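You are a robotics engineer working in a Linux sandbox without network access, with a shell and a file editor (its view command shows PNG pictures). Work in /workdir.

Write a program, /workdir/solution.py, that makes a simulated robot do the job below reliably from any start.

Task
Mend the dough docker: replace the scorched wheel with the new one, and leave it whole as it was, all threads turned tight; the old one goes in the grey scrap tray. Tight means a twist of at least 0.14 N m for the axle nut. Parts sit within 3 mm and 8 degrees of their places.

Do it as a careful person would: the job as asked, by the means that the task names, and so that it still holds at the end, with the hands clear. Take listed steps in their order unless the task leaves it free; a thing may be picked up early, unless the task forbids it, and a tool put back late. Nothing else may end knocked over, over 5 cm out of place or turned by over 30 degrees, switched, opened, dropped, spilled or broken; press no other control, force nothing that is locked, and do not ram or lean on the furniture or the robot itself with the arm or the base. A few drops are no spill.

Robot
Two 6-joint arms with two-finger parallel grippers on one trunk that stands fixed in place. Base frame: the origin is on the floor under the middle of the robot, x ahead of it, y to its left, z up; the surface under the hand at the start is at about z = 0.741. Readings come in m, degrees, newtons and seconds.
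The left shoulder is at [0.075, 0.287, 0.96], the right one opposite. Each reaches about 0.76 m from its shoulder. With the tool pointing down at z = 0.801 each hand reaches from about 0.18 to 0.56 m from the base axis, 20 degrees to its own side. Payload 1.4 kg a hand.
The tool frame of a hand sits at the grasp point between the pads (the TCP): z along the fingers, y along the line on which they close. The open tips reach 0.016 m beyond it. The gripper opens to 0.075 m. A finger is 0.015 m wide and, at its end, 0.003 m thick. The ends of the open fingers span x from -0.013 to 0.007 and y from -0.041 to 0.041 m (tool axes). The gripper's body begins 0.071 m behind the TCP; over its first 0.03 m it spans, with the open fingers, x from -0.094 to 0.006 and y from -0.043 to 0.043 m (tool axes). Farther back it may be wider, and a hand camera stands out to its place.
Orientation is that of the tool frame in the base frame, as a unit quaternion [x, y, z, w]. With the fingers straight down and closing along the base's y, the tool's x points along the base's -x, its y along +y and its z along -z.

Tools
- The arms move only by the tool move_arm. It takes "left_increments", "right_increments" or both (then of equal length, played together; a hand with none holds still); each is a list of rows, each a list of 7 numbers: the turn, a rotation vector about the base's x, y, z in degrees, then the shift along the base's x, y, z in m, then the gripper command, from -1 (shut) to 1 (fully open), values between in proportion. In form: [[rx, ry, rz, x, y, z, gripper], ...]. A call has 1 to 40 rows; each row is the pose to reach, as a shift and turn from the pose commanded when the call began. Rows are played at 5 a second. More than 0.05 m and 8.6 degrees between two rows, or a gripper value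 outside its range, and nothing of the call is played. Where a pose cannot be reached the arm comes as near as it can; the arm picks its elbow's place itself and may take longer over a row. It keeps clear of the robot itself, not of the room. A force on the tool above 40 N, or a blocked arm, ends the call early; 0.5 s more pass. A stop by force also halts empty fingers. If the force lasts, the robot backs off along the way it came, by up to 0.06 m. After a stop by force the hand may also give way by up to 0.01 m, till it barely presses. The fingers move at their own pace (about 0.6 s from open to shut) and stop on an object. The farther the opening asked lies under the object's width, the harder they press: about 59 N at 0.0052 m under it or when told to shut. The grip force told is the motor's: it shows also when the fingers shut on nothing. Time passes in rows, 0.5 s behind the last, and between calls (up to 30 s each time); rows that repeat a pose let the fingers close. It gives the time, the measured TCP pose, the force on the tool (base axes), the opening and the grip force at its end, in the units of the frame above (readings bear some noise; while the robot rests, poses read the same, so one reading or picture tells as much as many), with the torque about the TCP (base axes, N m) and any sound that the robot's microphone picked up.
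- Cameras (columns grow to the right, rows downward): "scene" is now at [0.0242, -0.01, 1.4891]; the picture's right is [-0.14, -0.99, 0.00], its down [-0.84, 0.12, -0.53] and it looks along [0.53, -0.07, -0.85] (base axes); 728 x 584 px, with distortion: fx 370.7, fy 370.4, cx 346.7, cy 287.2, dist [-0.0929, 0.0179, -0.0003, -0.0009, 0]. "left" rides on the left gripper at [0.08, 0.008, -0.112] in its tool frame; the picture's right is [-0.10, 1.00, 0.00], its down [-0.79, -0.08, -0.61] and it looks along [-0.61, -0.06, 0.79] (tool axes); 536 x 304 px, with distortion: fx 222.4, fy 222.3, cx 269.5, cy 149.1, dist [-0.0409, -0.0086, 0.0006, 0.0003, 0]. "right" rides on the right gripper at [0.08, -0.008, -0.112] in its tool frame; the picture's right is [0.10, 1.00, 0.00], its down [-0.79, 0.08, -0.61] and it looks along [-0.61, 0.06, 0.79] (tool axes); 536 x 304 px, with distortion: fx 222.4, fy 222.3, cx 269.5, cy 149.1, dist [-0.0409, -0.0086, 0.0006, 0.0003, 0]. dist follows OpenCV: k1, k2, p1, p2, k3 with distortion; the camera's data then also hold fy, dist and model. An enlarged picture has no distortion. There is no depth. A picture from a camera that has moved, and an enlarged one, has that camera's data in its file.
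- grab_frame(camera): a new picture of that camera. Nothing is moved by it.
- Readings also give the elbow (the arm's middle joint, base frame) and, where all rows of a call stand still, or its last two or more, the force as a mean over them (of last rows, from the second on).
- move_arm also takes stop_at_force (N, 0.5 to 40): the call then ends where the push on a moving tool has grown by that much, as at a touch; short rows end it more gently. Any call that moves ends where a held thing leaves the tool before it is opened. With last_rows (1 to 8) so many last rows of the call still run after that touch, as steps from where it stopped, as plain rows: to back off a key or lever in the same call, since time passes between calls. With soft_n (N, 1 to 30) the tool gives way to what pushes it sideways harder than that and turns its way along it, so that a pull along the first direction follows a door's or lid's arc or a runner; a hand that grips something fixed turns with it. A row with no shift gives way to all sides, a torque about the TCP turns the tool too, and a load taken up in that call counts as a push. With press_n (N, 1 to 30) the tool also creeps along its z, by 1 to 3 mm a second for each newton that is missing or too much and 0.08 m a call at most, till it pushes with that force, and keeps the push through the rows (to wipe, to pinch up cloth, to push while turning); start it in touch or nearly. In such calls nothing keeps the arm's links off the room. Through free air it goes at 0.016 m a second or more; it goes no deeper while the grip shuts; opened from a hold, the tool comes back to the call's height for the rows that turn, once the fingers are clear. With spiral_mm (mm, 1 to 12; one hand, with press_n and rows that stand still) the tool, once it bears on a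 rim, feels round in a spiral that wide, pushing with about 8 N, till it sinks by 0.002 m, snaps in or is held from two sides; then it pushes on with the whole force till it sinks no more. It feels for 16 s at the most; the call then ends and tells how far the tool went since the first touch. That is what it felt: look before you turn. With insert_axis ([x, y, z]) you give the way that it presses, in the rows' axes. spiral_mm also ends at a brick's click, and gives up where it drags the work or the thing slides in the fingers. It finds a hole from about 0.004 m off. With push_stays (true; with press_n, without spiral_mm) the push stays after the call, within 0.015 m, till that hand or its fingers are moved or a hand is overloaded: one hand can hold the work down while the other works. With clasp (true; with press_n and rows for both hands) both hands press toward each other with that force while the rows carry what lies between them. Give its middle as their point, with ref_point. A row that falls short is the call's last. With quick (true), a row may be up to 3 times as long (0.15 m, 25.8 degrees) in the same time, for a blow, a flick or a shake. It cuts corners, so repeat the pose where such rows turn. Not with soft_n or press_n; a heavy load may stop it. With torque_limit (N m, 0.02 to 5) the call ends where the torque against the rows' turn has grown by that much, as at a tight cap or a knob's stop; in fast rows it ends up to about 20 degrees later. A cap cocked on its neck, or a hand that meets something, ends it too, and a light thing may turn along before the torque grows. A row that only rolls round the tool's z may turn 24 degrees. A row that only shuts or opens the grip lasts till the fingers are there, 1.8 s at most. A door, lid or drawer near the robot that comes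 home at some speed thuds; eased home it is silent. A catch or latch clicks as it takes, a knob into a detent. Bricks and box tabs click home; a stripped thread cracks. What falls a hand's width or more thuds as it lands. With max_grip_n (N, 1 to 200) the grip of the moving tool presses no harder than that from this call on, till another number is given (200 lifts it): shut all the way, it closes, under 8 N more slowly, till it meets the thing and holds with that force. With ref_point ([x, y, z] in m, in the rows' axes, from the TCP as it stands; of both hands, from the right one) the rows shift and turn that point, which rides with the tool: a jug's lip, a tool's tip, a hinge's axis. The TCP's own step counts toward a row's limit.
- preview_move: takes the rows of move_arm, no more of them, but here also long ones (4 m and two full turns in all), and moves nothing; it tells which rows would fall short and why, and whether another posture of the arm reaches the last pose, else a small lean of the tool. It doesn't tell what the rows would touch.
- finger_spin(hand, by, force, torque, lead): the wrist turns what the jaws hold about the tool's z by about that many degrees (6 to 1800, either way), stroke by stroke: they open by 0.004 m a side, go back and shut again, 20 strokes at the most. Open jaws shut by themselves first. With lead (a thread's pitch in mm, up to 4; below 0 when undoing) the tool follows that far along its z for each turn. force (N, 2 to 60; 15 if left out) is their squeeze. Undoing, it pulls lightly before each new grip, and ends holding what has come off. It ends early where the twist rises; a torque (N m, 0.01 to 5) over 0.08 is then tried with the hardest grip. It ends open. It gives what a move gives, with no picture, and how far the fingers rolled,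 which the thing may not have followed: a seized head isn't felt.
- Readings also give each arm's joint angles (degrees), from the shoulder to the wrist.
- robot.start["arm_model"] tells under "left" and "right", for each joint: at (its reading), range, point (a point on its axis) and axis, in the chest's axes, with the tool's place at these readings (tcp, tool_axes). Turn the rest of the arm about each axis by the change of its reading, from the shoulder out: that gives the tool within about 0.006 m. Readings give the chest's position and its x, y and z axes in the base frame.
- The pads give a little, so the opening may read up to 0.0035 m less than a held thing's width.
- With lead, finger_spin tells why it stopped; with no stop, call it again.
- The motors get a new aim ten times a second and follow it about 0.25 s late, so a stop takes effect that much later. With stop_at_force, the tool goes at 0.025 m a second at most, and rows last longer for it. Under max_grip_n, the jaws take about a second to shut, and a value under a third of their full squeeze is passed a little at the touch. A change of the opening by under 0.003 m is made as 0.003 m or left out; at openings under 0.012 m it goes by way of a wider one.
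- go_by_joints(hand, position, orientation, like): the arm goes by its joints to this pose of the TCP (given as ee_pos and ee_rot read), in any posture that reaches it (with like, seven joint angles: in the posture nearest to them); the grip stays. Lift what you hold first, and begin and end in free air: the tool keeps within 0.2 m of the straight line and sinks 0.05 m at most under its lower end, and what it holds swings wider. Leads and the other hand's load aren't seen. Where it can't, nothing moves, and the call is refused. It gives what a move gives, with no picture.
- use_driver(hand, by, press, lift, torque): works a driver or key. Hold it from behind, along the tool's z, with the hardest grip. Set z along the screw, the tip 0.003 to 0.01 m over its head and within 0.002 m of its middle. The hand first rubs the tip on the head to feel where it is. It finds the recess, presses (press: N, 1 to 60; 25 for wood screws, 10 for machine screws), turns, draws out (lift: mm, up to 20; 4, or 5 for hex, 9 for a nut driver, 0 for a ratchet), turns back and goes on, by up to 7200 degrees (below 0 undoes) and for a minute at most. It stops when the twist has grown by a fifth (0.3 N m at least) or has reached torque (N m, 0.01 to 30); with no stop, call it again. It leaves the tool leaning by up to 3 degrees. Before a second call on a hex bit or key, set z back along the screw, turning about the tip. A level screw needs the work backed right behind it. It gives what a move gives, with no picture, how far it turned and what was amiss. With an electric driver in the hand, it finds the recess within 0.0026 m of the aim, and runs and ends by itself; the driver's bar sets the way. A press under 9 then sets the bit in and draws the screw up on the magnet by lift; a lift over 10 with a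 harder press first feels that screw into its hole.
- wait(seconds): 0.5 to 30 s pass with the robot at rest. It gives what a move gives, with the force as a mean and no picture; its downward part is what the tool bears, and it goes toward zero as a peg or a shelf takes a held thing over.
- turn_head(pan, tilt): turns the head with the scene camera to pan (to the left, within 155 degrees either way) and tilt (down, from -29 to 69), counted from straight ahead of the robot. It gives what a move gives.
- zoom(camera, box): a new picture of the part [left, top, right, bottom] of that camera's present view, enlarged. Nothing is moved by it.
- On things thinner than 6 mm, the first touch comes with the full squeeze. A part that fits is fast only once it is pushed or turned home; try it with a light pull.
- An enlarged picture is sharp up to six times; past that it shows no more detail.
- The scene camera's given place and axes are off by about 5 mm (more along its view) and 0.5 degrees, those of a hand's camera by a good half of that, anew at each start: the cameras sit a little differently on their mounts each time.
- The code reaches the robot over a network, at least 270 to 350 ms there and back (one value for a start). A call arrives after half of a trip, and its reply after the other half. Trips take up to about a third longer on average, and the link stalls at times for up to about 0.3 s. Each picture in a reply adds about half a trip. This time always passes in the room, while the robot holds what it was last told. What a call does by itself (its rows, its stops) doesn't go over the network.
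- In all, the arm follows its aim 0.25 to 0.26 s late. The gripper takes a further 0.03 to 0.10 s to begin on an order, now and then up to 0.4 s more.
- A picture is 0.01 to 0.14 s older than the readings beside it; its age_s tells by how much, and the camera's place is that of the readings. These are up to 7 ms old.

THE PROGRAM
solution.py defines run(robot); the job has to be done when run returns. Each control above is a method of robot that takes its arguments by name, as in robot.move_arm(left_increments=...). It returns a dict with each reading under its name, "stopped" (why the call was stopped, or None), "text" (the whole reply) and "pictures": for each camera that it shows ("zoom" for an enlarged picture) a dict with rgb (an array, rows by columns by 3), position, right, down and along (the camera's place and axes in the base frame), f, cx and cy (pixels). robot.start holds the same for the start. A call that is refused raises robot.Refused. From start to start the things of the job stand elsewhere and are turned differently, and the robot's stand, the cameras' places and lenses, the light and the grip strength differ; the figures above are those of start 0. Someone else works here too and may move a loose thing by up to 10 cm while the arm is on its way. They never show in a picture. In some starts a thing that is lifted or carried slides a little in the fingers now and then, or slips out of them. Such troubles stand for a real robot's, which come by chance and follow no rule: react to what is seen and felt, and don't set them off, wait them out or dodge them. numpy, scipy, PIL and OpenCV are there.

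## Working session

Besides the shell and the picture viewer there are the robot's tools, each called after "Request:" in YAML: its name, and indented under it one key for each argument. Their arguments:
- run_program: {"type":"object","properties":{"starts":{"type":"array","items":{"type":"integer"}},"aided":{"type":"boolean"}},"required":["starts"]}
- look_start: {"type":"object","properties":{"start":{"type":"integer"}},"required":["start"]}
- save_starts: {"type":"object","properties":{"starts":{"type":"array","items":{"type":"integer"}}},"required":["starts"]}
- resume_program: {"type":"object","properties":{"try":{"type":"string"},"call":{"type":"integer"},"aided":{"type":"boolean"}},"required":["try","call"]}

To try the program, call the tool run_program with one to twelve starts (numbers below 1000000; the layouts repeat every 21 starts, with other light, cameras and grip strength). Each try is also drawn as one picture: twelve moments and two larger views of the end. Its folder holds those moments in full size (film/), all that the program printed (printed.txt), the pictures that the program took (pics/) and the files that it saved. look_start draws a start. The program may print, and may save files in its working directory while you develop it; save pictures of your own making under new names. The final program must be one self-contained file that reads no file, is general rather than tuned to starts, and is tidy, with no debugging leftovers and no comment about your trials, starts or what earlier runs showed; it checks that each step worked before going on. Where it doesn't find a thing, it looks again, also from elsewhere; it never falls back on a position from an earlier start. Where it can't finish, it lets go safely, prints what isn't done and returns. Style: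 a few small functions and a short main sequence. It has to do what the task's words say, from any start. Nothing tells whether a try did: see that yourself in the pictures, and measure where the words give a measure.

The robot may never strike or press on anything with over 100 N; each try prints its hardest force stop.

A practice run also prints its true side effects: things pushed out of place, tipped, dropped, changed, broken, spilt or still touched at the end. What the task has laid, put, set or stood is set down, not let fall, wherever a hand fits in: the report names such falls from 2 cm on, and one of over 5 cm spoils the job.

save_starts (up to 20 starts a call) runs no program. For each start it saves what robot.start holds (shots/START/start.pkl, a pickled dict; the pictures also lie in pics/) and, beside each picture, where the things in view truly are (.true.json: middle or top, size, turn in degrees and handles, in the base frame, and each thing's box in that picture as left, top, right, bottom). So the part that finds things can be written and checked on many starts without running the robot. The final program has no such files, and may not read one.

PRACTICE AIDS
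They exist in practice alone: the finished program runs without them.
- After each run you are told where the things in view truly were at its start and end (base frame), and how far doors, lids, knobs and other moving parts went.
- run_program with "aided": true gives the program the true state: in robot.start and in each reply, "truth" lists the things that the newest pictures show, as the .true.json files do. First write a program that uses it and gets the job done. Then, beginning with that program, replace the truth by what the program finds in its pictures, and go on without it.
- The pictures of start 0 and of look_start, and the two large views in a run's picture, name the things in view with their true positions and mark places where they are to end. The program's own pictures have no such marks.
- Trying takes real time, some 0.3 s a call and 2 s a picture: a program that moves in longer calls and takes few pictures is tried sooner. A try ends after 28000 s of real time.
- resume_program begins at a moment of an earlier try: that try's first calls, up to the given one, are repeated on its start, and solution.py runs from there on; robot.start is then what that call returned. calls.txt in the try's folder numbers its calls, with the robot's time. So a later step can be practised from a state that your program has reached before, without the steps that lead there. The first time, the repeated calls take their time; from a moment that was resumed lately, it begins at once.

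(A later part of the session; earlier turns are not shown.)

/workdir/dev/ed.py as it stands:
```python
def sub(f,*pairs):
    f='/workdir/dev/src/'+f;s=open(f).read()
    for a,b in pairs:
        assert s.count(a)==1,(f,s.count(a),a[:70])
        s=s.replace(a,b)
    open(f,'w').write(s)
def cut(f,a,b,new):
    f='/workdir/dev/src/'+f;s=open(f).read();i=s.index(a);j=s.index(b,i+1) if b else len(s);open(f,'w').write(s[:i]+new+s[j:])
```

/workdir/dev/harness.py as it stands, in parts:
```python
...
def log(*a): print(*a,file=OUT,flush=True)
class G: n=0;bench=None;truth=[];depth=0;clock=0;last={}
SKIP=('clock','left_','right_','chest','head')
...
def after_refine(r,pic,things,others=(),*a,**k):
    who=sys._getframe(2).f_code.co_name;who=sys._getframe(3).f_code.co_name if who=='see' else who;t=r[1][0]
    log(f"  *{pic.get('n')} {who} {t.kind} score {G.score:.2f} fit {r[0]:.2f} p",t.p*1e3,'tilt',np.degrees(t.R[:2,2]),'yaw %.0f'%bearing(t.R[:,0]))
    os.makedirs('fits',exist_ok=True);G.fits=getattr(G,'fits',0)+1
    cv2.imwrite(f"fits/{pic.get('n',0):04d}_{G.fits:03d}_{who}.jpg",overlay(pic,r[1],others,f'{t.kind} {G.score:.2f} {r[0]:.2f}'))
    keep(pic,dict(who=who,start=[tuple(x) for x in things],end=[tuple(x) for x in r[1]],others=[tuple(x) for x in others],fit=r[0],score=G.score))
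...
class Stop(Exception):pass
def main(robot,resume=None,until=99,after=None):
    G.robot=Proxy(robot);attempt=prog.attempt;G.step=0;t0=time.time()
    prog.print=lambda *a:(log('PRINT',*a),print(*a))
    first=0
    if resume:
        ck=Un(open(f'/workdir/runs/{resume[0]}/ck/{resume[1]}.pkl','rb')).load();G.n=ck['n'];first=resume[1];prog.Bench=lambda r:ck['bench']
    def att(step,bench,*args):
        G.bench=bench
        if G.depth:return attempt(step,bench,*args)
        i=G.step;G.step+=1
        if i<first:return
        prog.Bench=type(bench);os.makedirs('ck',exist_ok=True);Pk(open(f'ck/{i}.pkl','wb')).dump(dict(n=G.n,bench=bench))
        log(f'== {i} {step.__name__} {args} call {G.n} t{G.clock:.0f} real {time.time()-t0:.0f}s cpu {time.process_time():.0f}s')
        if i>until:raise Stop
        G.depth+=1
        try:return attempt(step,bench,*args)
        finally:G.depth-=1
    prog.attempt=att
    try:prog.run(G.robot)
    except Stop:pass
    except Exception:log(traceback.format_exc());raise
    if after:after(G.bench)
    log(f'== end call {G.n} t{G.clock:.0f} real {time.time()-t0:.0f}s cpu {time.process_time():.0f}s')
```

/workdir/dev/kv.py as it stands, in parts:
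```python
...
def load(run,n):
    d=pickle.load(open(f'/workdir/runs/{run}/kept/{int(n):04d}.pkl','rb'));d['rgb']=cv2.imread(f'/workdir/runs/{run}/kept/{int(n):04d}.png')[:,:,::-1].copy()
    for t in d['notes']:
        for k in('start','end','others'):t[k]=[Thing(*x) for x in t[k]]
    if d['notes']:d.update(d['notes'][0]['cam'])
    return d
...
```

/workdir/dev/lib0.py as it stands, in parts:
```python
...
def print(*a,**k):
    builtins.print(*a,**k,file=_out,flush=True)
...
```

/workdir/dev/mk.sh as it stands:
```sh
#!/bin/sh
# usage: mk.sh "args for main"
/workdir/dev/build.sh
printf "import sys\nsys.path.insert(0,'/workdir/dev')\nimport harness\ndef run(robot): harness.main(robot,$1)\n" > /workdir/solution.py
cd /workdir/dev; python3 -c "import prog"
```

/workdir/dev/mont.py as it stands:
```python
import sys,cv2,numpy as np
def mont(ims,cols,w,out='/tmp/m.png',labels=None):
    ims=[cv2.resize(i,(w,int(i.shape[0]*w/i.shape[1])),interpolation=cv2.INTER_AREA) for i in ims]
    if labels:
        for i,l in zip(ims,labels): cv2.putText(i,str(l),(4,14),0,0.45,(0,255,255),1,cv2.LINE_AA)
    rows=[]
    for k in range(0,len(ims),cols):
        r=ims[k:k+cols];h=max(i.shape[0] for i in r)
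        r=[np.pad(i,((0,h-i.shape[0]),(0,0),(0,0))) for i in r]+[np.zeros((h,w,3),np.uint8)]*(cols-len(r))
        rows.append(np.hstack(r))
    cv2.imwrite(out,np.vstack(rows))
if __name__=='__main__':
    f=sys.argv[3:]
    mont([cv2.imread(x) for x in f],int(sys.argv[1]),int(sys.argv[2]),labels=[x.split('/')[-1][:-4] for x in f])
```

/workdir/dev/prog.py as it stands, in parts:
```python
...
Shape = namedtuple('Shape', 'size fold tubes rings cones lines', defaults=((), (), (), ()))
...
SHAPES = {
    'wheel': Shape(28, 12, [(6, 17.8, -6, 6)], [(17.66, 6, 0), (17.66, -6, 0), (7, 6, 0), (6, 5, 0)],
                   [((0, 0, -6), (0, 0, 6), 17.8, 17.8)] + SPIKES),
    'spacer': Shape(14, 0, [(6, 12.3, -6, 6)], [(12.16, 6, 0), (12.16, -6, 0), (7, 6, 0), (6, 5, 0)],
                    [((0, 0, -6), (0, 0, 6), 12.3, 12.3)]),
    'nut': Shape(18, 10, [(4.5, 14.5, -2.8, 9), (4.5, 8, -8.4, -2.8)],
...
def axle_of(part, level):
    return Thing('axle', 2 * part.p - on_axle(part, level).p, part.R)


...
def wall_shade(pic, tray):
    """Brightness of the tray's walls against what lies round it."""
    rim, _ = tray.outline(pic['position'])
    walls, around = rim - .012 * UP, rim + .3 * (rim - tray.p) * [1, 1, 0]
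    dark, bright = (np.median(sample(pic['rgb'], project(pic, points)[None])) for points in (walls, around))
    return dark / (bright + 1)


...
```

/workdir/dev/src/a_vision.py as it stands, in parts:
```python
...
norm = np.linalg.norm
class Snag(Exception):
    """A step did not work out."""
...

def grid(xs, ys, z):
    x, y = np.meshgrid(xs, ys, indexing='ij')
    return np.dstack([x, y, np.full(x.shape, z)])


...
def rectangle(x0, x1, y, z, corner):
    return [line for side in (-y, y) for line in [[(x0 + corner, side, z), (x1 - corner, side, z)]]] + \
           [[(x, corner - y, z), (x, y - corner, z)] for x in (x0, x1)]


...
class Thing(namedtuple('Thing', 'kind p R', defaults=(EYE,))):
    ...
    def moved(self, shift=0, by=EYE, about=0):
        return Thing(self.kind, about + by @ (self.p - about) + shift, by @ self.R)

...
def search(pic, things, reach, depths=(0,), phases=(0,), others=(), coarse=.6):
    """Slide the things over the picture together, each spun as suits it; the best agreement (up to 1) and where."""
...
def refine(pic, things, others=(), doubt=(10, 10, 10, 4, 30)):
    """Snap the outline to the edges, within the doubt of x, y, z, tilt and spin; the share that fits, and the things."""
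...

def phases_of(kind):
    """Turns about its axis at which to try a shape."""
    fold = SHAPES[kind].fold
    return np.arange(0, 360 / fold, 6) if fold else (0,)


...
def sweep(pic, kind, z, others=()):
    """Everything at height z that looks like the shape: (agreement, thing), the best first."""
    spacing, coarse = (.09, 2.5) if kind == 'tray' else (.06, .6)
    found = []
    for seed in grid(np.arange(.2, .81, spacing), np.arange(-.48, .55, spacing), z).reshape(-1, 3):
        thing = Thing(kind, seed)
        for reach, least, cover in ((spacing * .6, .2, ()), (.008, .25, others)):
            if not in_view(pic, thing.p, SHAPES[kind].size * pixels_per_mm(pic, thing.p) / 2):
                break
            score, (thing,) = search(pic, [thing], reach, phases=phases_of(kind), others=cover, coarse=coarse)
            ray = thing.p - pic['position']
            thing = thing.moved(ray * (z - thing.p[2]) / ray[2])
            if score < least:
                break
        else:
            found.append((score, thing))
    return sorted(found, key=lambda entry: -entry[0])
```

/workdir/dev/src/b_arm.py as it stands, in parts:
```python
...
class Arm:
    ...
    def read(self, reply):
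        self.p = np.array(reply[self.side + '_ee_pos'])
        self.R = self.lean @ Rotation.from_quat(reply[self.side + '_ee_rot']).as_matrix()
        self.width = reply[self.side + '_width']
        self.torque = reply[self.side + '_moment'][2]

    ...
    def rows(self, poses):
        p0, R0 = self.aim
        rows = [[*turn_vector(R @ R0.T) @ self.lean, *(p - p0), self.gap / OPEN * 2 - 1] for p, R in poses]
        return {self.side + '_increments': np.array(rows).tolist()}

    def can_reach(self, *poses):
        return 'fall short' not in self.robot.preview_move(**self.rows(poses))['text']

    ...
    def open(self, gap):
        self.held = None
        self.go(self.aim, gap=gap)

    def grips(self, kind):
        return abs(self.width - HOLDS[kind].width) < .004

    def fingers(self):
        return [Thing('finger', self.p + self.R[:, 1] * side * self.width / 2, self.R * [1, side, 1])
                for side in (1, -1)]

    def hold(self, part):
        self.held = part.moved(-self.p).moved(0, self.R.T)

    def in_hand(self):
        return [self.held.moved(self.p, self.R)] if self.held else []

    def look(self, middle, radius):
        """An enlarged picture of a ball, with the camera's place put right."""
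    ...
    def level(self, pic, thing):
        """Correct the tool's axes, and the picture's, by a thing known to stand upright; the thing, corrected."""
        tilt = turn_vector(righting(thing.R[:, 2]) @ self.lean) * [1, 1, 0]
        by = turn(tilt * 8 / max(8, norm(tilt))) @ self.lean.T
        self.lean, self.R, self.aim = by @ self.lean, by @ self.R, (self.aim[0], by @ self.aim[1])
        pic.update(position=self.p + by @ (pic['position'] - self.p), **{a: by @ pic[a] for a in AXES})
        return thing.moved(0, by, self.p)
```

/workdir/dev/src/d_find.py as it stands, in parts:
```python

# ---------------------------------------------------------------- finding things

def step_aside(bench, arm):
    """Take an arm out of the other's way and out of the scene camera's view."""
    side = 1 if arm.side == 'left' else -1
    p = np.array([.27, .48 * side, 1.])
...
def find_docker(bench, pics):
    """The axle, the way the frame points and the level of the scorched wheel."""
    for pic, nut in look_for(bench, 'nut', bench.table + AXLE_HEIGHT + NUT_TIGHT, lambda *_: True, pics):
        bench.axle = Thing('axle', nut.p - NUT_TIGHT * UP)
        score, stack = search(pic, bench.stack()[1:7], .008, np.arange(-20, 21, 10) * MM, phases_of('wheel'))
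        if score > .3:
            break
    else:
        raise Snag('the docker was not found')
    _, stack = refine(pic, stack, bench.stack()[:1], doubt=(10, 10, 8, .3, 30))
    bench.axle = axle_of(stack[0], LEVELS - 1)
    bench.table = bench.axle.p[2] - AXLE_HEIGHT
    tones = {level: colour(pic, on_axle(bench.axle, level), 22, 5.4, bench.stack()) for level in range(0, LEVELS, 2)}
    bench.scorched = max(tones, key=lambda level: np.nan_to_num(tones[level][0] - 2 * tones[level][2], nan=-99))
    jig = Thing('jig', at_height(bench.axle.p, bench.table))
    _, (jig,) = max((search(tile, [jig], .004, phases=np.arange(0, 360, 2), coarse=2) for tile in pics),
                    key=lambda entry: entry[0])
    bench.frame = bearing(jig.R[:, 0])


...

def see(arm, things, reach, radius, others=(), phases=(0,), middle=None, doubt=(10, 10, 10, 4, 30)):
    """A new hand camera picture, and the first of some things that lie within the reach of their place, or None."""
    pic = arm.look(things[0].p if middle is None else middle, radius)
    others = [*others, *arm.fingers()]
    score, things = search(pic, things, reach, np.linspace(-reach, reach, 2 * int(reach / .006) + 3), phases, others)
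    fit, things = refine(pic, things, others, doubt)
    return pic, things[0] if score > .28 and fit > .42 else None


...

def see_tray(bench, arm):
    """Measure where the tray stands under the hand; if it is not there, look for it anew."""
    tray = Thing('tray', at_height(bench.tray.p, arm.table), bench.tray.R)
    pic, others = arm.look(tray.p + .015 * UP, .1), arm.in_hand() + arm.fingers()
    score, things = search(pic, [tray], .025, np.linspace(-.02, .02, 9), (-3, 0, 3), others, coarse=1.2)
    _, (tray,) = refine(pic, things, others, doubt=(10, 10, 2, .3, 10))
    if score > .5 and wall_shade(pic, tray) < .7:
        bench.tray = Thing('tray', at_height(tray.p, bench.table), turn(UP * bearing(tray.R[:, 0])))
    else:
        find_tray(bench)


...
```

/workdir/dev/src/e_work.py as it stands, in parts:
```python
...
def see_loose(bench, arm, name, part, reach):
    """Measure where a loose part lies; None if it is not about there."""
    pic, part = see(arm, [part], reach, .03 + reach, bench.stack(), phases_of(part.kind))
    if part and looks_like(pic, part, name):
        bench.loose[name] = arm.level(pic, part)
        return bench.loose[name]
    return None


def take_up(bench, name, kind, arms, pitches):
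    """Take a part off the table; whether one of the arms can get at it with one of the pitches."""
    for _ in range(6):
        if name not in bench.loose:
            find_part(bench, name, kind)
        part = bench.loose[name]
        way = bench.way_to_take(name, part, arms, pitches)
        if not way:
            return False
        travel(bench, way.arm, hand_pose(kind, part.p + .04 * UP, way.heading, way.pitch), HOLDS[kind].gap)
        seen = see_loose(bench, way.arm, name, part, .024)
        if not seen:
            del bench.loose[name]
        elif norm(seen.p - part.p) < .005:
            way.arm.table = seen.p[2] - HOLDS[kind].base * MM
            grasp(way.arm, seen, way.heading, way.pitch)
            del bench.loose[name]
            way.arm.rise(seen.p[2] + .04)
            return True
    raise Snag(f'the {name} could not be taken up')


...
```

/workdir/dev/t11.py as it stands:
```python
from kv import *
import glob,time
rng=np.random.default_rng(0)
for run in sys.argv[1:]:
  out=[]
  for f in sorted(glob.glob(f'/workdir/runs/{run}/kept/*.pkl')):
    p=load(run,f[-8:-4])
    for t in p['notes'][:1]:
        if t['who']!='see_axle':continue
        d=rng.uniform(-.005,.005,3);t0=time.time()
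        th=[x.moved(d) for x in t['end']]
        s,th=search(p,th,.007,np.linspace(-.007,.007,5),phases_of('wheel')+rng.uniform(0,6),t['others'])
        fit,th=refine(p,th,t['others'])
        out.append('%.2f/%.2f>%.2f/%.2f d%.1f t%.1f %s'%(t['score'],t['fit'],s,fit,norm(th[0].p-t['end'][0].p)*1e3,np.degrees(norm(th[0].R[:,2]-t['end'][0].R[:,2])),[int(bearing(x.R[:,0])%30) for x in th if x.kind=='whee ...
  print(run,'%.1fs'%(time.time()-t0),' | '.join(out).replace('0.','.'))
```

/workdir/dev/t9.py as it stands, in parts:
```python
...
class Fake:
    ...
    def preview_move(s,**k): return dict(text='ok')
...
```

```bash
cd /workdir/dev && python3 - <<'E'
from ed import *
sub('a_vision.py',('''def phases_of(kind):''','''def phases_of(kind, step=3):'''),('360 / fold, 6)','360 / fold, step)'),
('phases=phases_of(kind), others=cover','phases=phases_of(kind, 6), others=cover'))
cut('d_find.py','def see(','def see_tray','''def locate(pic, things, reach, others, doubt=(10, 10, 10, 4, 30)):
    """Find things that lie within the reach of their place; how well they fit, and the first of them."""
    depths = np.linspace(-reach, reach, 2 * int(reach / .006) + 3)
    score, things = search(pic, things, reach, depths, max((phases_of(thing.kind) for thing in things), key=len), others)
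    fit, things = refine(pic, things, others, doubt)
    return fit * (score > .28), things[0]


def see_held(arm):
    """Measure how the part sits in the fingers now, as it may have slid."""
    if not arm.grips(arm.held.kind):
        raise Snag(f'the {arm.held.kind} slipped out of the fingers')
    pic = arm.look(arm.in_hand()[0].p, .026)
    fit, part = locate(pic, arm.in_hand(), .008, arm.fingers(), doubt=(5, 5, 5, 10, 30))
    if fit > SEEN:
        arm.hold(part)


def see_axle(bench, unsure=(), rough=False):
    """Measure where the axle stands by the parts on it, with or without an unsure one; the picture."""
    arm = bench.arm
    if rough:
        things = [*unsure, *bench.stack()[:5]] + [bench.axle] * (bench.nut is None)
        pic = arm.look(things[1].p, .065)
        _, found = locate(pic, things, .024, arm.in_hand() + arm.fingers())
        bench.axle, *unsure = (thing.moved(found.p - things[0].p) for thing in (bench.axle, *unsure))
    stack = bench.stack()
    nut, parts = ([], stack[:4] + [bench.axle]) if bench.nut is None else (stack[:1], stack[1:5])
    bare = bench.axle.p - parts[0].p
    pic = arm.look(parts[0].p + .3 * bare, .027 + norm(bare) / 2)
    fit, part = best(locate(pic, [*parts, *unsure[:count]], .007, nut + arm.in_hand() + arm.fingers())
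                     for count in range(len(unsure) + 1))
    if fit > SEEN:
        bench.axle = axle_of(arm.level(pic, part), bench.count - 1)
        arm.table = bench.table = bench.axle.p[2] - AXLE_HEIGHT
        return pic
    if rough:
        raise Snag('the axle was not seen')
    return see_axle(bench, unsure, rough=True)


''')
sub('d_find.py',('''# ---------------------------------------------------------------- finding things
''','''# ---------------------------------------------------------------- finding things

SEEN = .42      # a thing counts as seen where this share of its outline lies on edges

'''),
('''max((search(tile, [jig], .004, phases=np.arange(0, 360, 2), coarse=2) for tile in pics),
                    key=lambda entry: entry[0])''','''best(search(tile, [jig], .004, phases=phases_of('jig', 2), coarse=2) for tile in pics)'''))
sub('a_vision.py',('''def grid(''','''def best(entries):
    return max(entries, key=lambda entry: entry[0])


def grid('''))
sub('e_work.py',('''    pic, part = see(arm, [part], reach, .03 + reach, bench.stack(), phases_of(part.kind))
    if part and looks''','''    pic = arm.look(part.p, .03 + reach)
    fit, part = locate(pic, [part], reach, bench.stack() + arm.fingers())
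    if fit > SEEN and looks'''))
E
sed -i "s/+rng.uniform(0,6)/+rng.uniform(0,3)/" t11.py; ./mk.sh "resume=('014_start2',5),until=12"; python3 t11.py 014_start{0,4}
```

```text
014_start0 0.4s .38/.73>.45/.74 d.1 t.1 [27, 27] | .52/.73>.48/.74 d.0 t.0 [26, 26] | .35/.55>.49/.76 d.1 t.2 [4, 27] | .35/.64>.44/.75 d.2 t.1 [4, 27] | .42/.64>.49/.75 d.2 t.1 [4, 27] | .45/.62>.47/.75 d.3 t.2 [4, 27] | .40/.60>.44/.74 d.3 t.2 [4, 27] | .38/.59>.44/.71 d.2 t.2 [4, 27] | .38/.59>.42/.73 d.2 t.2 [4, 27] | .43/.70>.50/.71 d.2 t.0 [27, 27] | .51/.67>.49/.69 d.0 t.0 [27, 27] | .46/.69>.41/.71 d.1 t.1 [27, 27]
014_start4 0.4s .47/.73>.50/.73 d.0 t.0 [0, 0] | .53/.72>.48/.73 d.0 t.0 [0, 0] | .49/.68>.45/.69 d.0 t.0 [0, 0] | .50/.69>.44/.69 d.0 t.1 [0, 0] | .48/.60>.44/.58 d.6 t.4 [29, 11] | .44/.58>.44/.69 d.2 t.2 [28, 0] | .44/.54>.43/.69 d2.1 t.7 [28, 0] | .42/.58>.46/.71 d.1 t.2 [27, 0] | .41/.55>.45/.67 d.3 t.2 [27, 0] | .44/.67>.54/.68 d.2 t.0 [0, 0] | .50/.69>.51/.67 d.2 t.1 [0, 0] | .42/.65>.40/.64 d.5 t.1 [1, 0]
```

Request:
resume_program:
  try: "014_start2"
  call: 200
  aided: true

```text
start 2: the program ran to its end; ended at 2199 s after 4749 calls; force stops 0; side effects: dk old is still touched; picture: runs/015_start2/film.png
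truly, at the start (base frame, m): spiked wheel middle [0.505, 0.076, 0.771], turned -100.0 degrees; spacer middle [0.505, 0.076, 0.783], turned -100.0 degrees; spiked wheel middle [0.505, 0.076, 0.795], turned -100.0 degrees; spacer middle [0.505, 0.076, 0.807], turned -100.0 degrees; spiked wheel middle [0.505, 0.076, 0.818], turned -100.0 degrees; spacer middle [0.505, 0.076, 0.83], turned -100.0 degrees; new wheel middle [0.452, 0.359, 0.751], turned -28.0 degrees; spacer middle [0.505, 0.076, 0.854], turned -100.0 degrees; spiked wheel middle [0.505, 0.076, 0.866], turned -100.0 degrees; spacer middle [0.505, 0.076, 0.878], turned -100.0 degrees; spiked wheel middle [0.505, 0.076, 0.89], turned -100.0 degrees; axle nut middle [0.505, 0.076, 0.91], turned -144.0 degrees; scorched wheel middle [0.505, 0.076, 0.842], turned -100.0 degrees; grey scrap tray top [0.477, -0.29, 0.749], turned -82.0 degrees; scrap tray middle [0.477, -0.29, 0.76], turned -82.0 degrees; docker frame middle [0.489, -0.013, 0.835], turned -100.0 degrees
truly, at the end (base frame, m): spiked wheel middle [0.505, 0.077, 0.771], turned -99.0 degrees; spiked wheel middle [0.505, 0.077, 0.795], turned -99.0 degrees; spiked wheel middle [0.505, 0.077, 0.819], turned -99.0 degrees; spacer middle [0.505, 0.077, 0.831], turned -99.0 degrees; new wheel middle [0.452, 0.359, 0.751], turned -28.0 degrees; spacer middle [0.6, 0.208, 0.751], turned -81.0 degrees; spiked wheel middle [0.383, 0.012, 0.751], turned -117.0 degrees; spacer middle [0.441, 0.184, 0.751], turned -93.0 degrees; spiked wheel middle [0.399, 0.107, 0.751], turned -105.0 degrees; axle nut middle [0.52, 0.184, 0.754], turned 40.0 degrees; scorched wheel middle [0.274, 0.472, 0.983], turned -28.0 degrees; grey scrap tray top [0.477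, -0.29, 0.749], turned -82.0 degrees; scrap tray middle [0.477, -0.29, 0.76], turned -82.0 degrees
Trying again: no free spot was found for the scorched wheel.
Trying again: no free spot was found for the scorched wheel.
Trying again: no free spot was found for the scorched wheel.
Trying again: no free spot was found for the scorched wheel.
Not done: no free spot was found for the scorched wheel.
```

```bash
cd /workdir/runs; grep "^==" 015_start2/out.txt; sed -n '/^== 7/,$p' 015_start2/out.txt | cut -c1-230 | head -12;  sed -n '/^== 7/,$p' 015_start2/out.txt | grep preview | cut -c15-200 | sed 's/[0-9]\+/N/g' | sort | uniq -c | sort -rn | head
```

```text
== 5 take_off (7, 'spacer 4') call 200 t0 real 0s cpu 1s
== 6 take_off (6, 'scorched wheel') call 227 t419 real 89s cpu 2s
== 7 scrap () call 238 t441 real 121s cpu 4s
== end call 4949 t2199 real 2147s cpu 26s
== 7 scrap () call 238 t441 real 121s cpu 4s
   way way_into_tray wheel None
   way way_into_tray wheel ('right', '[ 487.7 -292.2  761.2]', 'swing 0', 15, '[23.2  inf]')
   way way_to_take wheel ('right', '[ 360.0 -100.0  758.2]', 'swing 45', 15, '[27.2  inf]')
   way way_to_park wheel ('left', '[ 360.0 -100.0  758.2]', 'swing 0', 30, '[34.0 51.5]')
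   #242 l travel t448/3 p [353.3 -91.8 963.1] lag [ 1.5 -1.2  1.6] [ 0.2 -0.2 -0.2] h-53 F [-1.5  2.1 -0.6] Mz 0.00 w 53.1  
   #243 l travel t450/2 p [352.8 -92.8 839.0] lag [ 2.0 -0.2 -0.1] [ 0.2  0.0 -0.1] h-53 F [-0.3  1.7  1.6] Mz -0.02 w 53.1  
      rough max 0.66 n>1.5: 0
  *245 locate wheel score 0.67 fit 0.77 p [358.5 -98.9 828.8] tilt [0.1 0.1] yaw 2
   #246 l settle t454/3 p [354.3 -93.2 781.1] lag [ 0.4 -0.1  0.1] [ 0.1  0.0 -0.3] h-53 F [-1.1  0.9  0.6] Mz 0.03 w 53.1  
   #247 l lower t455/1 p [354.4 -92.9 776.2] lag [ 0.8 -0.6  1.0] [-0.0  0.1 -0.2] h-53 F [-0.9  0.7  1.6] Mz 0.02 w 53.1  
   #248 l lower t456/1 p [354.4 -92.9 776.4] lag [ 1.1 -1.0 -0.3] [-0.1  0.1 -0.1] h-53 F [-0.9  0.1  0.4] Mz 0.02 w 53.1  
   1939 ew right hand would fall short: row N, N (row N: the arm would meet the other arm; short by N.N m and N.N degrees; no clear posture reaches the last p
   1384 ew right hand would fall short: row N, N (row N: the arm would meet the other arm; short by N.N m and N.N degrees; no clear posture reaches the last po
    373 w right hand would fall short: row N, N (row N: the arm would meet the other arm; short by N.N m and N.N degrees; no clear posture reaches the last p
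    267 w right hand would fall short: row N, N (row N: the arm would meet the other arm; short by N.N m and N.N degrees; no clear posture reaches the last po
    183 ew right hand would fall short: row N, N (row N: the arm would meet the other arm; short by N.N m and N.N degrees; no clear posture reaches the last pos
    159 ew right hand would fall short: row N (row N: the arm would meet the other arm; short by N.N m and N.N degrees; no clear posture reaches the last pose 
     73 ew right hand would fall short: row N, N (row N: the arm would meet the other arm; short by N.N m and N.N degrees; another posture of the arm reaches t
     61 ew right hand would fall short: row N (row N: the arm would meet the other arm; short by N.N m and N.N degrees; another posture of the arm reaches the 
     34 w right hand would fall short: row N, N (row N: the arm would meet the other arm; short by N.N m and N.N degrees; no clear posture reaches the last pos
     16 w right hand would fall short: row N (row N: the arm would meet the other arm; short by N.N m and N.N degrees; no clear posture reaches the last pose 
```

```bash
cd /workdir/runs; sed -n '/^== 7/,$p' 015_start2/out.txt | grep -v preview | uniq -c | cut -c6-200 | sed -n '12,50p'; grep -m2 preview 015_start2/out.txt
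```

```text
 1    #248 l lower t456/1 p [354.4 -92.9 776.4] lag [ 1.1 -1.0 -0.3] [-0.1  0.1 -0.1] h-53 F [-0.9  0.1  0.4] Mz 0.02 w 53.1  
 1    #249 l lower t457/1 p [354.4 -92.7 774.3] lag [ 1.4 -1.6  0.6] [-0.3  0.2 -0.2] h-53 F [-0.9  1.0  0.3] Mz 0.00 w 53.1  
 1    #250 l settle t458/1 p [355.2 -92.9 773.5] lag [ 0.9 -2.0  1.4] [-0.5  0.1 -0.1] h-53 F [-3.0  1.5  1.0] Mz 0.07 w 53.1  
 1    #251 l lower t459/1 p [355.5 -94.9 772.3] lag [ 0.2 -0.5 -1.4] [-0.3  0.3  0.0] h-53 F [-0.3  0.4  0.1] Mz 0.02 w 53.1  
 1    #252 l lower t460/1 p [355.7 -95.2 771.8] lag [-0.8  1.4 -4.9] [-0.1  0.4  0.0] h-53 F [-0.7  1.1  2.5] Mz -0.02 w 52.9  
 1    #253 l open t462/1 p [356.7 -95.7 771.9] lag [-1.8  1.9 -5.0] [0.4 0.5 0.2] h-53 F [0.2 0.5 2.9] Mz -0.05 w 68.0  
 1       TRUE scorched wheel 0.364 -0.089 0.751 y-119 t0; scrap tray 0.477 -0.290 0.760 y-82 t0
 1    #254 l rise t464/1 p [354.4 -91.6 802.4] lag [ 0.5 -2.2  6.8] [-0.4 -0.2  0.1] h-53 F [ 0.1 -0.6 -0.6] Mz 0.02 w 68.0  
 1   *255 locate wheel score 0.58 fit 0.75 p [ 359.7 -101.8  760.5] tilt [1.1 0.6] yaw 2
 1       looks scorched wheel True face [95.0 60.5 45.0] rel -0.24 -0.62 -0.75
 1       lean [3.1 0.6 0.0] p [ 360.5 -101.4  760.5]
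 1    way way_to_take wheel None
 1    way way_to_take wheel ('left', '[ 360.5 -101.4  760.5]', 'swing 0', 30, '[34.0 52.0]')
 1    #287 l travel t477/1 p [355.1 -93.8 806.7] lag [ 0.9 -1.6  5.6] [-0.5 -0.0  0.0] h-53 F [ 0.9 -0.9 -0.6] Mz 0.00 w 68.0  
 1   *288 locate wheel score 0.61 fit 0.74 p [ 360.5 -101.5  760.2] tilt [0.1 0.2] yaw 2
 1       looks scorched wheel True face [90.0 57.0 43.0] rel -0.25 -0.63 -0.75
 1       lean [3.2 0.5 0.0] p [ 360.6 -101.4  760.2]
 1    #289 l settle t480/3 p [356.6 -95.6 778.9] lag [-0.5  0.2 -0.9] [-0.2  0.3  0.0] h-53 F [-0.6  0.8  0.6] Mz 0.03 w 68.0  
 1    #290 l lower t481/1 p [355.5 -95.6 776.0] lag [ 0.1  0.3 -2.0] [0.2 0.7 0.2] h-53 F [-1.0  1.1  1.8] Mz -0.02 w 68.0  
 1    #291 l lower t482/1 p [356.4 -95.0 771.9] lag [-0.2 -0.1 -1.9] [0.1 0.4 0.2] h-53 F [-1.6  2.0  3.7] Mz 0.02 w 68.0  
 1    #292 l shut t484/2 p [356.4 -95.2 772.0] lag [-0.2  0.1 -2.0] [0.0 0.4 0.3] h-53 F [0.3 0.5 1.6] Mz 0.05 w 52.9  
 1    #293 l rise t486/2 p [354.8 -92.8 792.3] lag [ 1.4 -2.3  7.9] [-0.6 -0.1  0.3] h-53 F [-1.7  0.0 -1.2] Mz 0.01 w 52.9  
30    way way_to_take wheel None
 1    way way_to_park wheel None
 1 PRINT Trying again: no free spot was found for the scorched wheel.
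 1    way way_into_tray wheel None
 1    way way_into_tray wheel ('right', '[ 487.7 -292.2  761.2]', 'swing 0', 15, '[23.2  inf]')
30    way way_to_take wheel None
 1    way way_to_park wheel None
 1 PRINT Trying again: no free spot was found for the scorched wheel.
 1    way way_into_tray wheel None
 1    way way_into_tray wheel ('right', '[ 487.7 -292.2  761.2]', 'swing 0', 15, '[23.2  inf]')
30    way way_to_take wheel None
 1    way way_to_park wheel None
 1 PRINT Trying again: no free spot was found for the scorched wheel.
 1    way way_into_tray wheel None
 1    way way_into_tray wheel ('right', '[ 487.7 -292.2  761.2]', 'swing 0', 15, '[23.2  inf]')
30    way way_to_take wheel None
 1    way way_to_park wheel None
   #256 preview right hand would fall short: row 2, 3 (row 2: the arm would meet the other arm; short by 0.106 m and 32.0 degrees; no clear posture reaches the last p
   #257 preview right hand would fall short: row 2, 3 (row 2: the arm would meet the other arm; short by 0.104 m and 34.0 degrees; no clear posture reaches the last p
```

```bash
cd /workdir/dev && python3 - <<'E'
from ed import *
sub('b_arm.py',('''        return 'fall short' not in self.robot.preview_move(**self.rows(poses))['text']''','''        """Whether the poses can be reached once the other arm has made way."""
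        text = self.robot.preview_move(**self.rows(poses))['text']
        return 'fall short' not in text or 'the other arm' in text'''))
sub('e_work.py',("name, part, .024)","name, part, .035)"))
s=open('harness.py').read()
s=s.replace("            G.n+=1\n","            G.n+=1\n            if G.n>G.cap:log('WATCHDOG');raise Stop\n").replace("class G: n=0;","class G: n=0;cap=9999;")
s=s.replace("        if i>until:raise Stop\n","        G.cap=G.n+cap\n        if i>until:raise Stop\n").replace("after=None):","after=None,cap=350):")
s=s.replace("if who=='see' else who","if who=='locate' else who;who='see_axle' if who=='<genexpr>' else who")
open('harness.py','w').write(s)
E
./mk.sh "resume=('014_start2',5),until=12,cap=200"
```

```text
(no output)
```

Request:
resume_program:
  try: "014_start2"
  call: 200
  aided: true

```text
start 2: the program ran to its end; ended at 659 s after 185 calls; force stops 0; side effects: dk wheel3 is still touched; picture: runs/016_start2/film.png
truly, at the start (base frame, m): spiked wheel middle [0.505, 0.076, 0.771], turned -100.0 degrees; spacer middle [0.505, 0.076, 0.783], turned -100.0 degrees; spiked wheel middle [0.505, 0.076, 0.795], turned -100.0 degrees; spacer middle [0.505, 0.076, 0.807], turned -100.0 degrees; spiked wheel middle [0.505, 0.076, 0.818], turned -100.0 degrees; spacer middle [0.505, 0.076, 0.83], turned -100.0 degrees; new wheel middle [0.452, 0.359, 0.751], turned -28.0 degrees; spacer middle [0.505, 0.076, 0.854], turned -100.0 degrees; spiked wheel middle [0.505, 0.076, 0.866], turned -100.0 degrees; spacer middle [0.505, 0.076, 0.878], turned -100.0 degrees; spiked wheel middle [0.505, 0.076, 0.89], turned -100.0 degrees; axle nut middle [0.505, 0.076, 0.91], turned -144.0 degrees; scorched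 wheel middle [0.505, 0.076, 0.842], turned -100.0 degrees; grey scrap tray top [0.477, -0.29, 0.749], turned -82.0 degrees; scrap tray middle [0.477, -0.29, 0.76], turned -82.0 degrees; docker frame middle [0.489, -0.013, 0.835], turned -100.0 degrees
truly, at the end (base frame, m): spiked wheel middle [0.505, 0.077, 0.771], turned -100.0 degrees; spacer middle [0.505, 0.077, 0.783], turned -100.0 degrees; spiked wheel middle [0.505, 0.077, 0.795], turned -100.0 degrees; spacer middle [0.505, 0.077, 0.807], turned -100.0 degrees; spiked wheel middle [0.505, 0.077, 0.819], turned -100.0 degrees; spacer middle [0.505, 0.077, 0.831], turned -100.0 degrees; new wheel middle [0.273, 0.471, 0.987], turned 0.0 degrees; spacer middle [0.599, 0.203, 0.751], turned -86.0 degrees; spiked wheel middle [0.383, 0.012, 0.751], turned -117.0 degrees; spacer middle [0.441, 0.184, 0.751], turned -93.0 degrees; spiked wheel middle [0.399, 0.107, 0.751], turned -105.0 degrees; axle nut middle [0.52, 0.184, 0.754], turned 40.0 degrees; scorched wheel middle [0.487, -0.293, 0.755], turned 150.0 degrees; grey scrap tray top [0.478, -0.291, 0.749], turned -82.0 degrees; scrap tray middle [0.478, -0.291, 0.76], turned -82.0 degrees
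Trying again: the wheel caught on the axle.
Trying again: the wheel caught on the axle.
Trying again: the wheel caught on the axle.
Trying again: the wheel caught on the axle.
Not done: the wheel caught on the axle.
```

```bash
cd /workdir/runs; grep "^==" 016_start2/out.txt; sed -n '/^== 7/,/^== 8/p' 016_start2/out.txt | grep -v -E " (lower|settle) " | cut -c1-160 | tail -32;  sed -n '/^== 8/,/PRINT/p' 016_start2/out.txt | cut -c1-160 | tail -22
```

```text
== 5 take_off (7, 'spacer 4') call 200 t0 real 0s cpu 0s
== 6 take_off (6, 'scorched wheel') call 224 t416 real 62s cpu 2s
== 7 scrap () call 234 t436 real 102s cpu 3s
== 8 put_on (6, 'new wheel') call 288 t540 real 221s cpu 23s
== end call 385 t658 real 367s cpu 29s
      lean [3.0 0.6 0.0] p [ 361.0 -100.9  760.5]
   #251 preview right hand would fall short: row 2, 3 (row 2: the arm would meet the other arm; short by 0.11 m and 33.0 degrees; no clear posture reaches the l
   way way_to_take wheel ('right', '[ 361.0 -100.9  760.5]', 'swing 45', 15, '[26.1  inf]')
   #252 l rise t462/2 p [357.3 -94.0 957.2] lag [ 0.2 -1.0  7.1] [-0.6 -0.4  0.2] h-54 F [-0.5  0.7 -0.7] Mz 0.01 w 68.3  
   #253 l step_aside t465/2 p [270.4 479.3 998.3] lag [-0.4  0.7  1.7] [-0.1  0.4  0.2] h40 F [-1.6 -2.7 -1.3] Mz 0.04 w 68.3  
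   #254 r travel t470/3 p [ 361.0 -105.9  965.1] lag [-0.8  1.3 -0.8] [0.0 0.4 0.3] h78 F [-1.2 -1.3 -1.5] Mz -0.06 w 68.0  
   #255 r travel t473/2 p [ 361.6 -105.2  815.0] lag [-1.4  0.6 -2.5] [0.1 0.3 0.3] h78 F [-0.3 -0.2  0.1] Mz -0.06 w 68.0  
  *256 see_loose wheel score 0.44 fit 0.53 p [369.0 -85.8 748.3] tilt [-1.0  1.0] yaw -2
      looks scorched wheel True face [96.0 52.0 30.0] rel -0.26 -0.77 -1.14
      lean [1.0 1.0 0.0] p [367.8 -84.6 748.5]
   way way_to_take wheel ('right', '[367.8 -84.6 748.5]', 'swing 50', 15, '[26.8  inf]')
   #258 r travel t475/1 p [366.9 -88.3 801.4] lag [ 0.6 -0.0 -0.9] [-0.4  0.0  0.1] h85 F [ 2.6  1.5 -0.2] Mz -0.05 w 68.0  
  *259 see_loose wheel score 0.46 fit 0.57 p [367.9 -83.4 748.9] tilt [0.2 0.3] yaw -2
      looks scorched wheel True face [77.0 39.0 20.0] rel -0.34 -0.90 -1.39
      lean [1.4 0.8 0.0] p [368.1 -83.1 749.0]
   #267 r shut t486/2 p [368.3 -86.0 762.2] lag [-4.3 -3.6 -4.0] [-0.8  1.0 -0.0] h85 F [ 0.8 -0.8  1.8] Mz 0.00 w 52.9  
   #268 r rise t488/2 p [362.5 -91.3 784.2] lag [1.5 1.7 4.8] [ 0.1 -0.3  0.0] h85 F [-0.3  0.2 -1.2] Mz 0.02 w 52.9  
   #269 r rise t491/3 p [364.0 -90.3 960.8] lag [-0.0  0.7  3.5] [ 0.1 -0.1 -0.1] h85 F [2.6 1.0 0.3] Mz 0.03 w 52.9  
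   #270 r travel t495/4 p [ 483.8 -290.7  963.7] lag [ 0.9 -1.5  0.6] [-0.3  0.3 -0.5] h2 F [-2.4  0.2 -1.8] Mz 0.05 w 52.9  
   #271 r travel t497/3 p [ 484.6 -290.7  851.1] lag [ 0.1 -1.5 -1.8] [-0.1  0.1 -0.2] h1 F [-0.4 -0.1 -0.1] Mz 0.04 w 52.9  
  *272 see_tray tray score 0.88 fit 0.39 p [ 476.5 -291.8  737.7] tilt [ 0.2 -0.1] yaw 101
   #273 r rise t500/3 p [ 483.7 -291.2  958.6] lag [ 1.0 -1.0  5.7] [-0.1 -0.5 -0.2] h1 F [ 1.8  0.1 -0.1] Mz 0.01 w 52.9  
   #274 r step_aside t503/3 p [ 270.4 -481.1  996.9] lag [-0.4  1.1  3.1] [ 0.3 -0.1  0.0] h-40 F [-0.1  0.7 -0.9] Mz -0.06 w 52.9  
  *277 find_tray tray score 0.93 fit 0.27 p [ 481.6 -292.0  751.8] tilt [0.0 0.0] yaw 100
  *278 see_held wheel score 0.54 fit 0.65 p [ 271.6 -482.2  984.2] tilt [ 4.4 -3.0] yaw -127
   #286 r open t538/1 p [ 486.2 -291.4  765.1] lag [-1.9 -1.0 -6.3] [-0.1  0.6 -0.2] h1 F [-2.1 -0.3  1.9] Mz 0.03 w 60.1  
      TRUE scorched wheel 0.487 -0.293 0.755 y150 t0; bran tin 0.766 -0.500 0.836 y-100 t0
   #287 r rise t540/2 p [ 482.4 -290.7  799.6] lag [ 1.9 -1.7  5.2] [-0.0 -0.6 -0.2] h1 F [-2.0 -0.5 -0.5] Mz 0.04 w 60.1  
  *288 see_loose wheel score 0.45 fit 0.62 p [ 487.4 -292.6  752.7] tilt [2.1 1.1] yaw -86
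      looks scorched wheel True face [63.5 34.0 21.0] rel -0.47 -0.96 -1.29
      lean [ 2.5 -1.3  0.0] p [ 489.1 -291.7  752.9]
== 8 put_on (6, 'new wheel') call 288 t540 real 221s cpu 23s
   #305 l travel t571/1 p [498.1  75.7 952.0] lag [ 1.2 -2.1 -0.9] [ 0.2  0.1 -0.6] h-27 F [-2.2  1.2  0.9] Mz 0.05 w 52.7  
  *306 see_held wheel score 0.65 fit 0.78 p [503.7  72.3 940.0] tilt [-0.3  0.6] yaw -3
  *307 see_axle spacer score 0.56 fit 0.75 p [503.6  66.4 838.8] tilt [0.5 2.0] yaw 45
      lean [ 2.3  1.4 -0.0] p [504.6  70.4 838.6]
   #308 l settle t574/1 p [498.6  72.2 950.0] lag [1.7 0.0 1.1] [-0.2 -0.1 -0.2] h-28 F [ 1.1 -0.9  0.8] Mz 0.06 w 52.7  
   #309 l settle t575/1 p [498.9  73.2 948.7] lag [1.5 0.2 2.4] [-0.3 -0.3  0.1] h-28 F [ 4.1 -1.2  0.8] Mz 0.06 w 52.7  
  *310 see_held wheel score 0.64 fit 0.77 p [504.7  70.2 935.7] tilt [ 0.2 -0.1] yaw -4
  *311 see_axle spacer score 0.64 fit 0.75 p [505.1  72.6 839.2] tilt [ 0.1 -0.0] yaw 66
      lean [2.3 1.4 0.0] p [505.2  72.5 839.2]
   #312 l settle t578/1 p [498.4  75.1 945.7] lag [2.4 0.6 5.4] [-0.4 -0.6  0.1] h-27 F [ 1.4 -0.5  0.3] Mz 0.00 w 52.7  
   #313 l settle t579/1 p [498.7  75.5 946.0] lag [2.9 0.7 5.1] [-0.5 -0.8  0.1] h-27 F [ 3.5 -2.4  2.0] Mz 0.02 w 52.7  
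  *314 see_held wheel score 0.65 fit 0.81 p [504.5  72.8 933.3] tilt [ 0.2 -0.1] yaw -4
  *315 see_axle spacer score 0.64 fit 0.72 p [505.9  72.7 838.8] tilt [-0.2  0.1] yaw 75
      lean [ 2.4  1.6 -0.0] p [505.5  72.9 838.7]
   #316 l lower t581/2 p [500.8  75.6 943.6] lag [1.7 0.7 3.5] [-0.2 -0.6 -0.0] h-27 F [ 5.3 -3.8  0.4] Mz 0.02 w 52.7  
   #317 l lower t582/1 p [498.8  76.2 937.0] lag [2.5 0.3 6.1] [-0.4 -0.7 -0.1] h-28 F [ 1.5 -1.1  0.0] Mz -0.01 w 52.7  
   #318 l settle t584/1 p [500.0  76.4 938.6] lag [ 2.1 -0.3  4.5] [-0.3 -0.6 -0.2] h-27 F [ 3.1 -1.2  0.0] Mz 0.02 w 52.7  
   #319 l settle t585/1 p [499.5  75.6 938.5] lag [ 2.2 -0.1  4.6] [-0.2 -0.5 -0.2] h-28 F [ 1.0 -1.2  0.0] Mz 0.02 w 52.7  
   #320 l lower t586/1 p [500.3  74.8 936.8] lag [1.5 0.9 2.3] [-0.1 -0.1  0.2] h-28 F [-1.5  0.3 -1.4] Mz 0.06 w 52.7  
   #321 l lower t587/1 p [499.5  75.7 934.9] lag [1.5 1.0 0.2] [-0.1 -0.1  0.4] h-28 F [1.6 0.1 0.4] Mz -0.02 w 52.7  
   #322 l rise t588/2 p [499.9  76.4 961.0] lag [1.1 0.3 4.7] [-0.3 -0.3  0.4] h-28 F [-1.2  0.0 -0.7] Mz -0.01 w 52.7  
PRINT Trying again: the wheel caught on the axle.
```

```bash
cd /workdir/dev; python3 - <<'E'
import json,glob
for n in (0,2,3,5,17):
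    T=json.load(open(f'/workdir/shots/{n}/pics/000_scene.true.json'))['things']
    print([{k:v for k,v in t.items() if k not in('box',)} for t in T if 'tray' in t['name']])
E
rm -f /tmp/m.png; python3 kv.py 016_start2 272 277
```

```text
[{'name': 'grey scrap tray', 'top': [0.378, -0.296, 0.745], 'size': [0.132, 0.092], 'yaw': -96.0}, {'name': 'scrap tray', 'centre': [0.378, -0.296, 0.756], 'size': [0.15, 0.11, 0.03], 'yaw': -96.0, 'tilt': 0, 'foot_top_z': [0.741, 0.771]}]
[{'name': 'grey scrap tray', 'top': [0.477, -0.29, 0.749], 'size': [0.132, 0.092], 'yaw': -82.0}, {'name': 'scrap tray', 'centre': [0.477, -0.29, 0.76], 'size': [0.15, 0.11, 0.03], 'yaw': -82.0, 'tilt': 0, 'foot_top_z': [0.745, 0.775]}]
[{'name': 'grey scrap tray', 'top': [0.432, -0.24, 0.737], 'size': [0.132, 0.092], 'yaw': -55.0}, {'name': 'scrap tray', 'centre': [0.432, -0.24, 0.748], 'size': [0.15, 0.11, 0.03], 'yaw': -55.0, 'tilt': 0, 'foot_top_z': [0.733, 0.763]}]
[{'name': 'grey scrap tray', 'top': [0.453, -0.179, 0.743], 'size': [0.132, 0.092], 'yaw': -122.0}, {'name': 'scrap tray', 'centre': [0.453, -0.179, 0.754], 'size': [0.15, 0.11, 0.03], 'yaw': -122.0, 'tilt': 0, 'foot_top_z': [0.739, 0.769]}]
[{'name': 'grey scrap tray', 'top': [0.708, 0.074, 0.747], 'size': [0.132, 0.092], 'yaw': -81.0}]
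```

View /tmp/m.png

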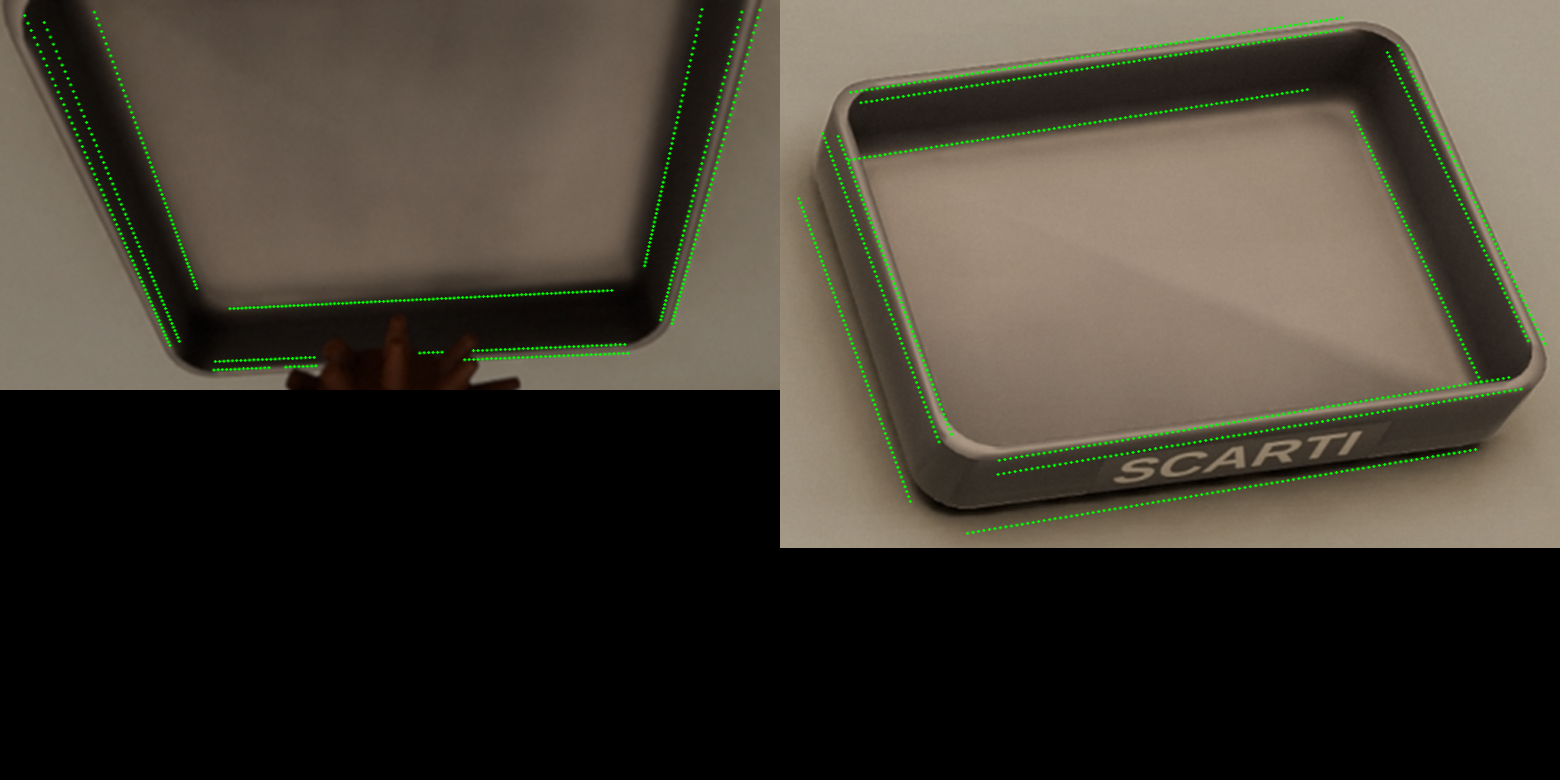

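```bash
cd /workdir/dev; cat > t12.py <<'E'
from kv import *
import glob,prog
D=[]
for f in sorted(glob.glob('/workdir/runs/01[246]*/fits/*_tray.jpg')):
    run=f.split('/')[3];p=load(run,f.split('/')[-1][:4]);D.append((p,p['notes'][0]))
def ev(x,show=False):
    prog.SHAPES['tray']=Shape(95,2,lines=sum([rectangle(-75+d,75-d,55-d,z,12) for d,z in zip(x,(29,29,1,4))],[]))
    out=[]
    for p,t in D:
        s,th=search(p,t['end'],.008,np.linspace(-.012,.012,7),others=t['others'],coarse=1.)
        f,th=refine(p,th,t['others'],doubt=(10,10,5,.3,10));out.append((s,f,*(th[0].p*1e3)))
    if show:print(np.round(out,2).tolist())
    return np.mean(np.array(out)[:,:2].sum(1))
x=np.array([0,3.5,4,5.]);b=ev(x)
for st in (2,1,.5):
  for _ in range(2):
    for i in range(4):
        for s in(st,-st):
            y=x.copy();y[i]+=s;v=ev(y)
            if v>b:x,b=y,v
  print(x,b)
ev(x,True)
p,t=D[-2];print([round(float(wall_shade(p,t['end'][0])),2) for p,t in D])
E
python3 t12.py
```

```text
[2.0 3.5 6.0 7.0] 1.5769149815985095
[2.0 3.5 5.0 7.0] 1.5841560567827635
[2.0 3.5 5.5 7.5] 1.615532866410632
[[0.96, 0.5, 417.07, -241.38, 749.22], [0.98, 0.65, 383.54, -299.3, 750.93], [0.91, 0.62, 543.02, -316.61, 742.82], [0.89, 0.93, 480.25, -291.6, 757.21], [0.93, 0.59, 410.36, -227.82, 745.07], [0.93, 0.57, 475.75, -294.2, 742.51], [0.92, 0.93, 480.19, -291.6, 757.21]]
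[0.42, 0.44, 0.41, 0.47, 0.5, 0.94, 0.48]
```

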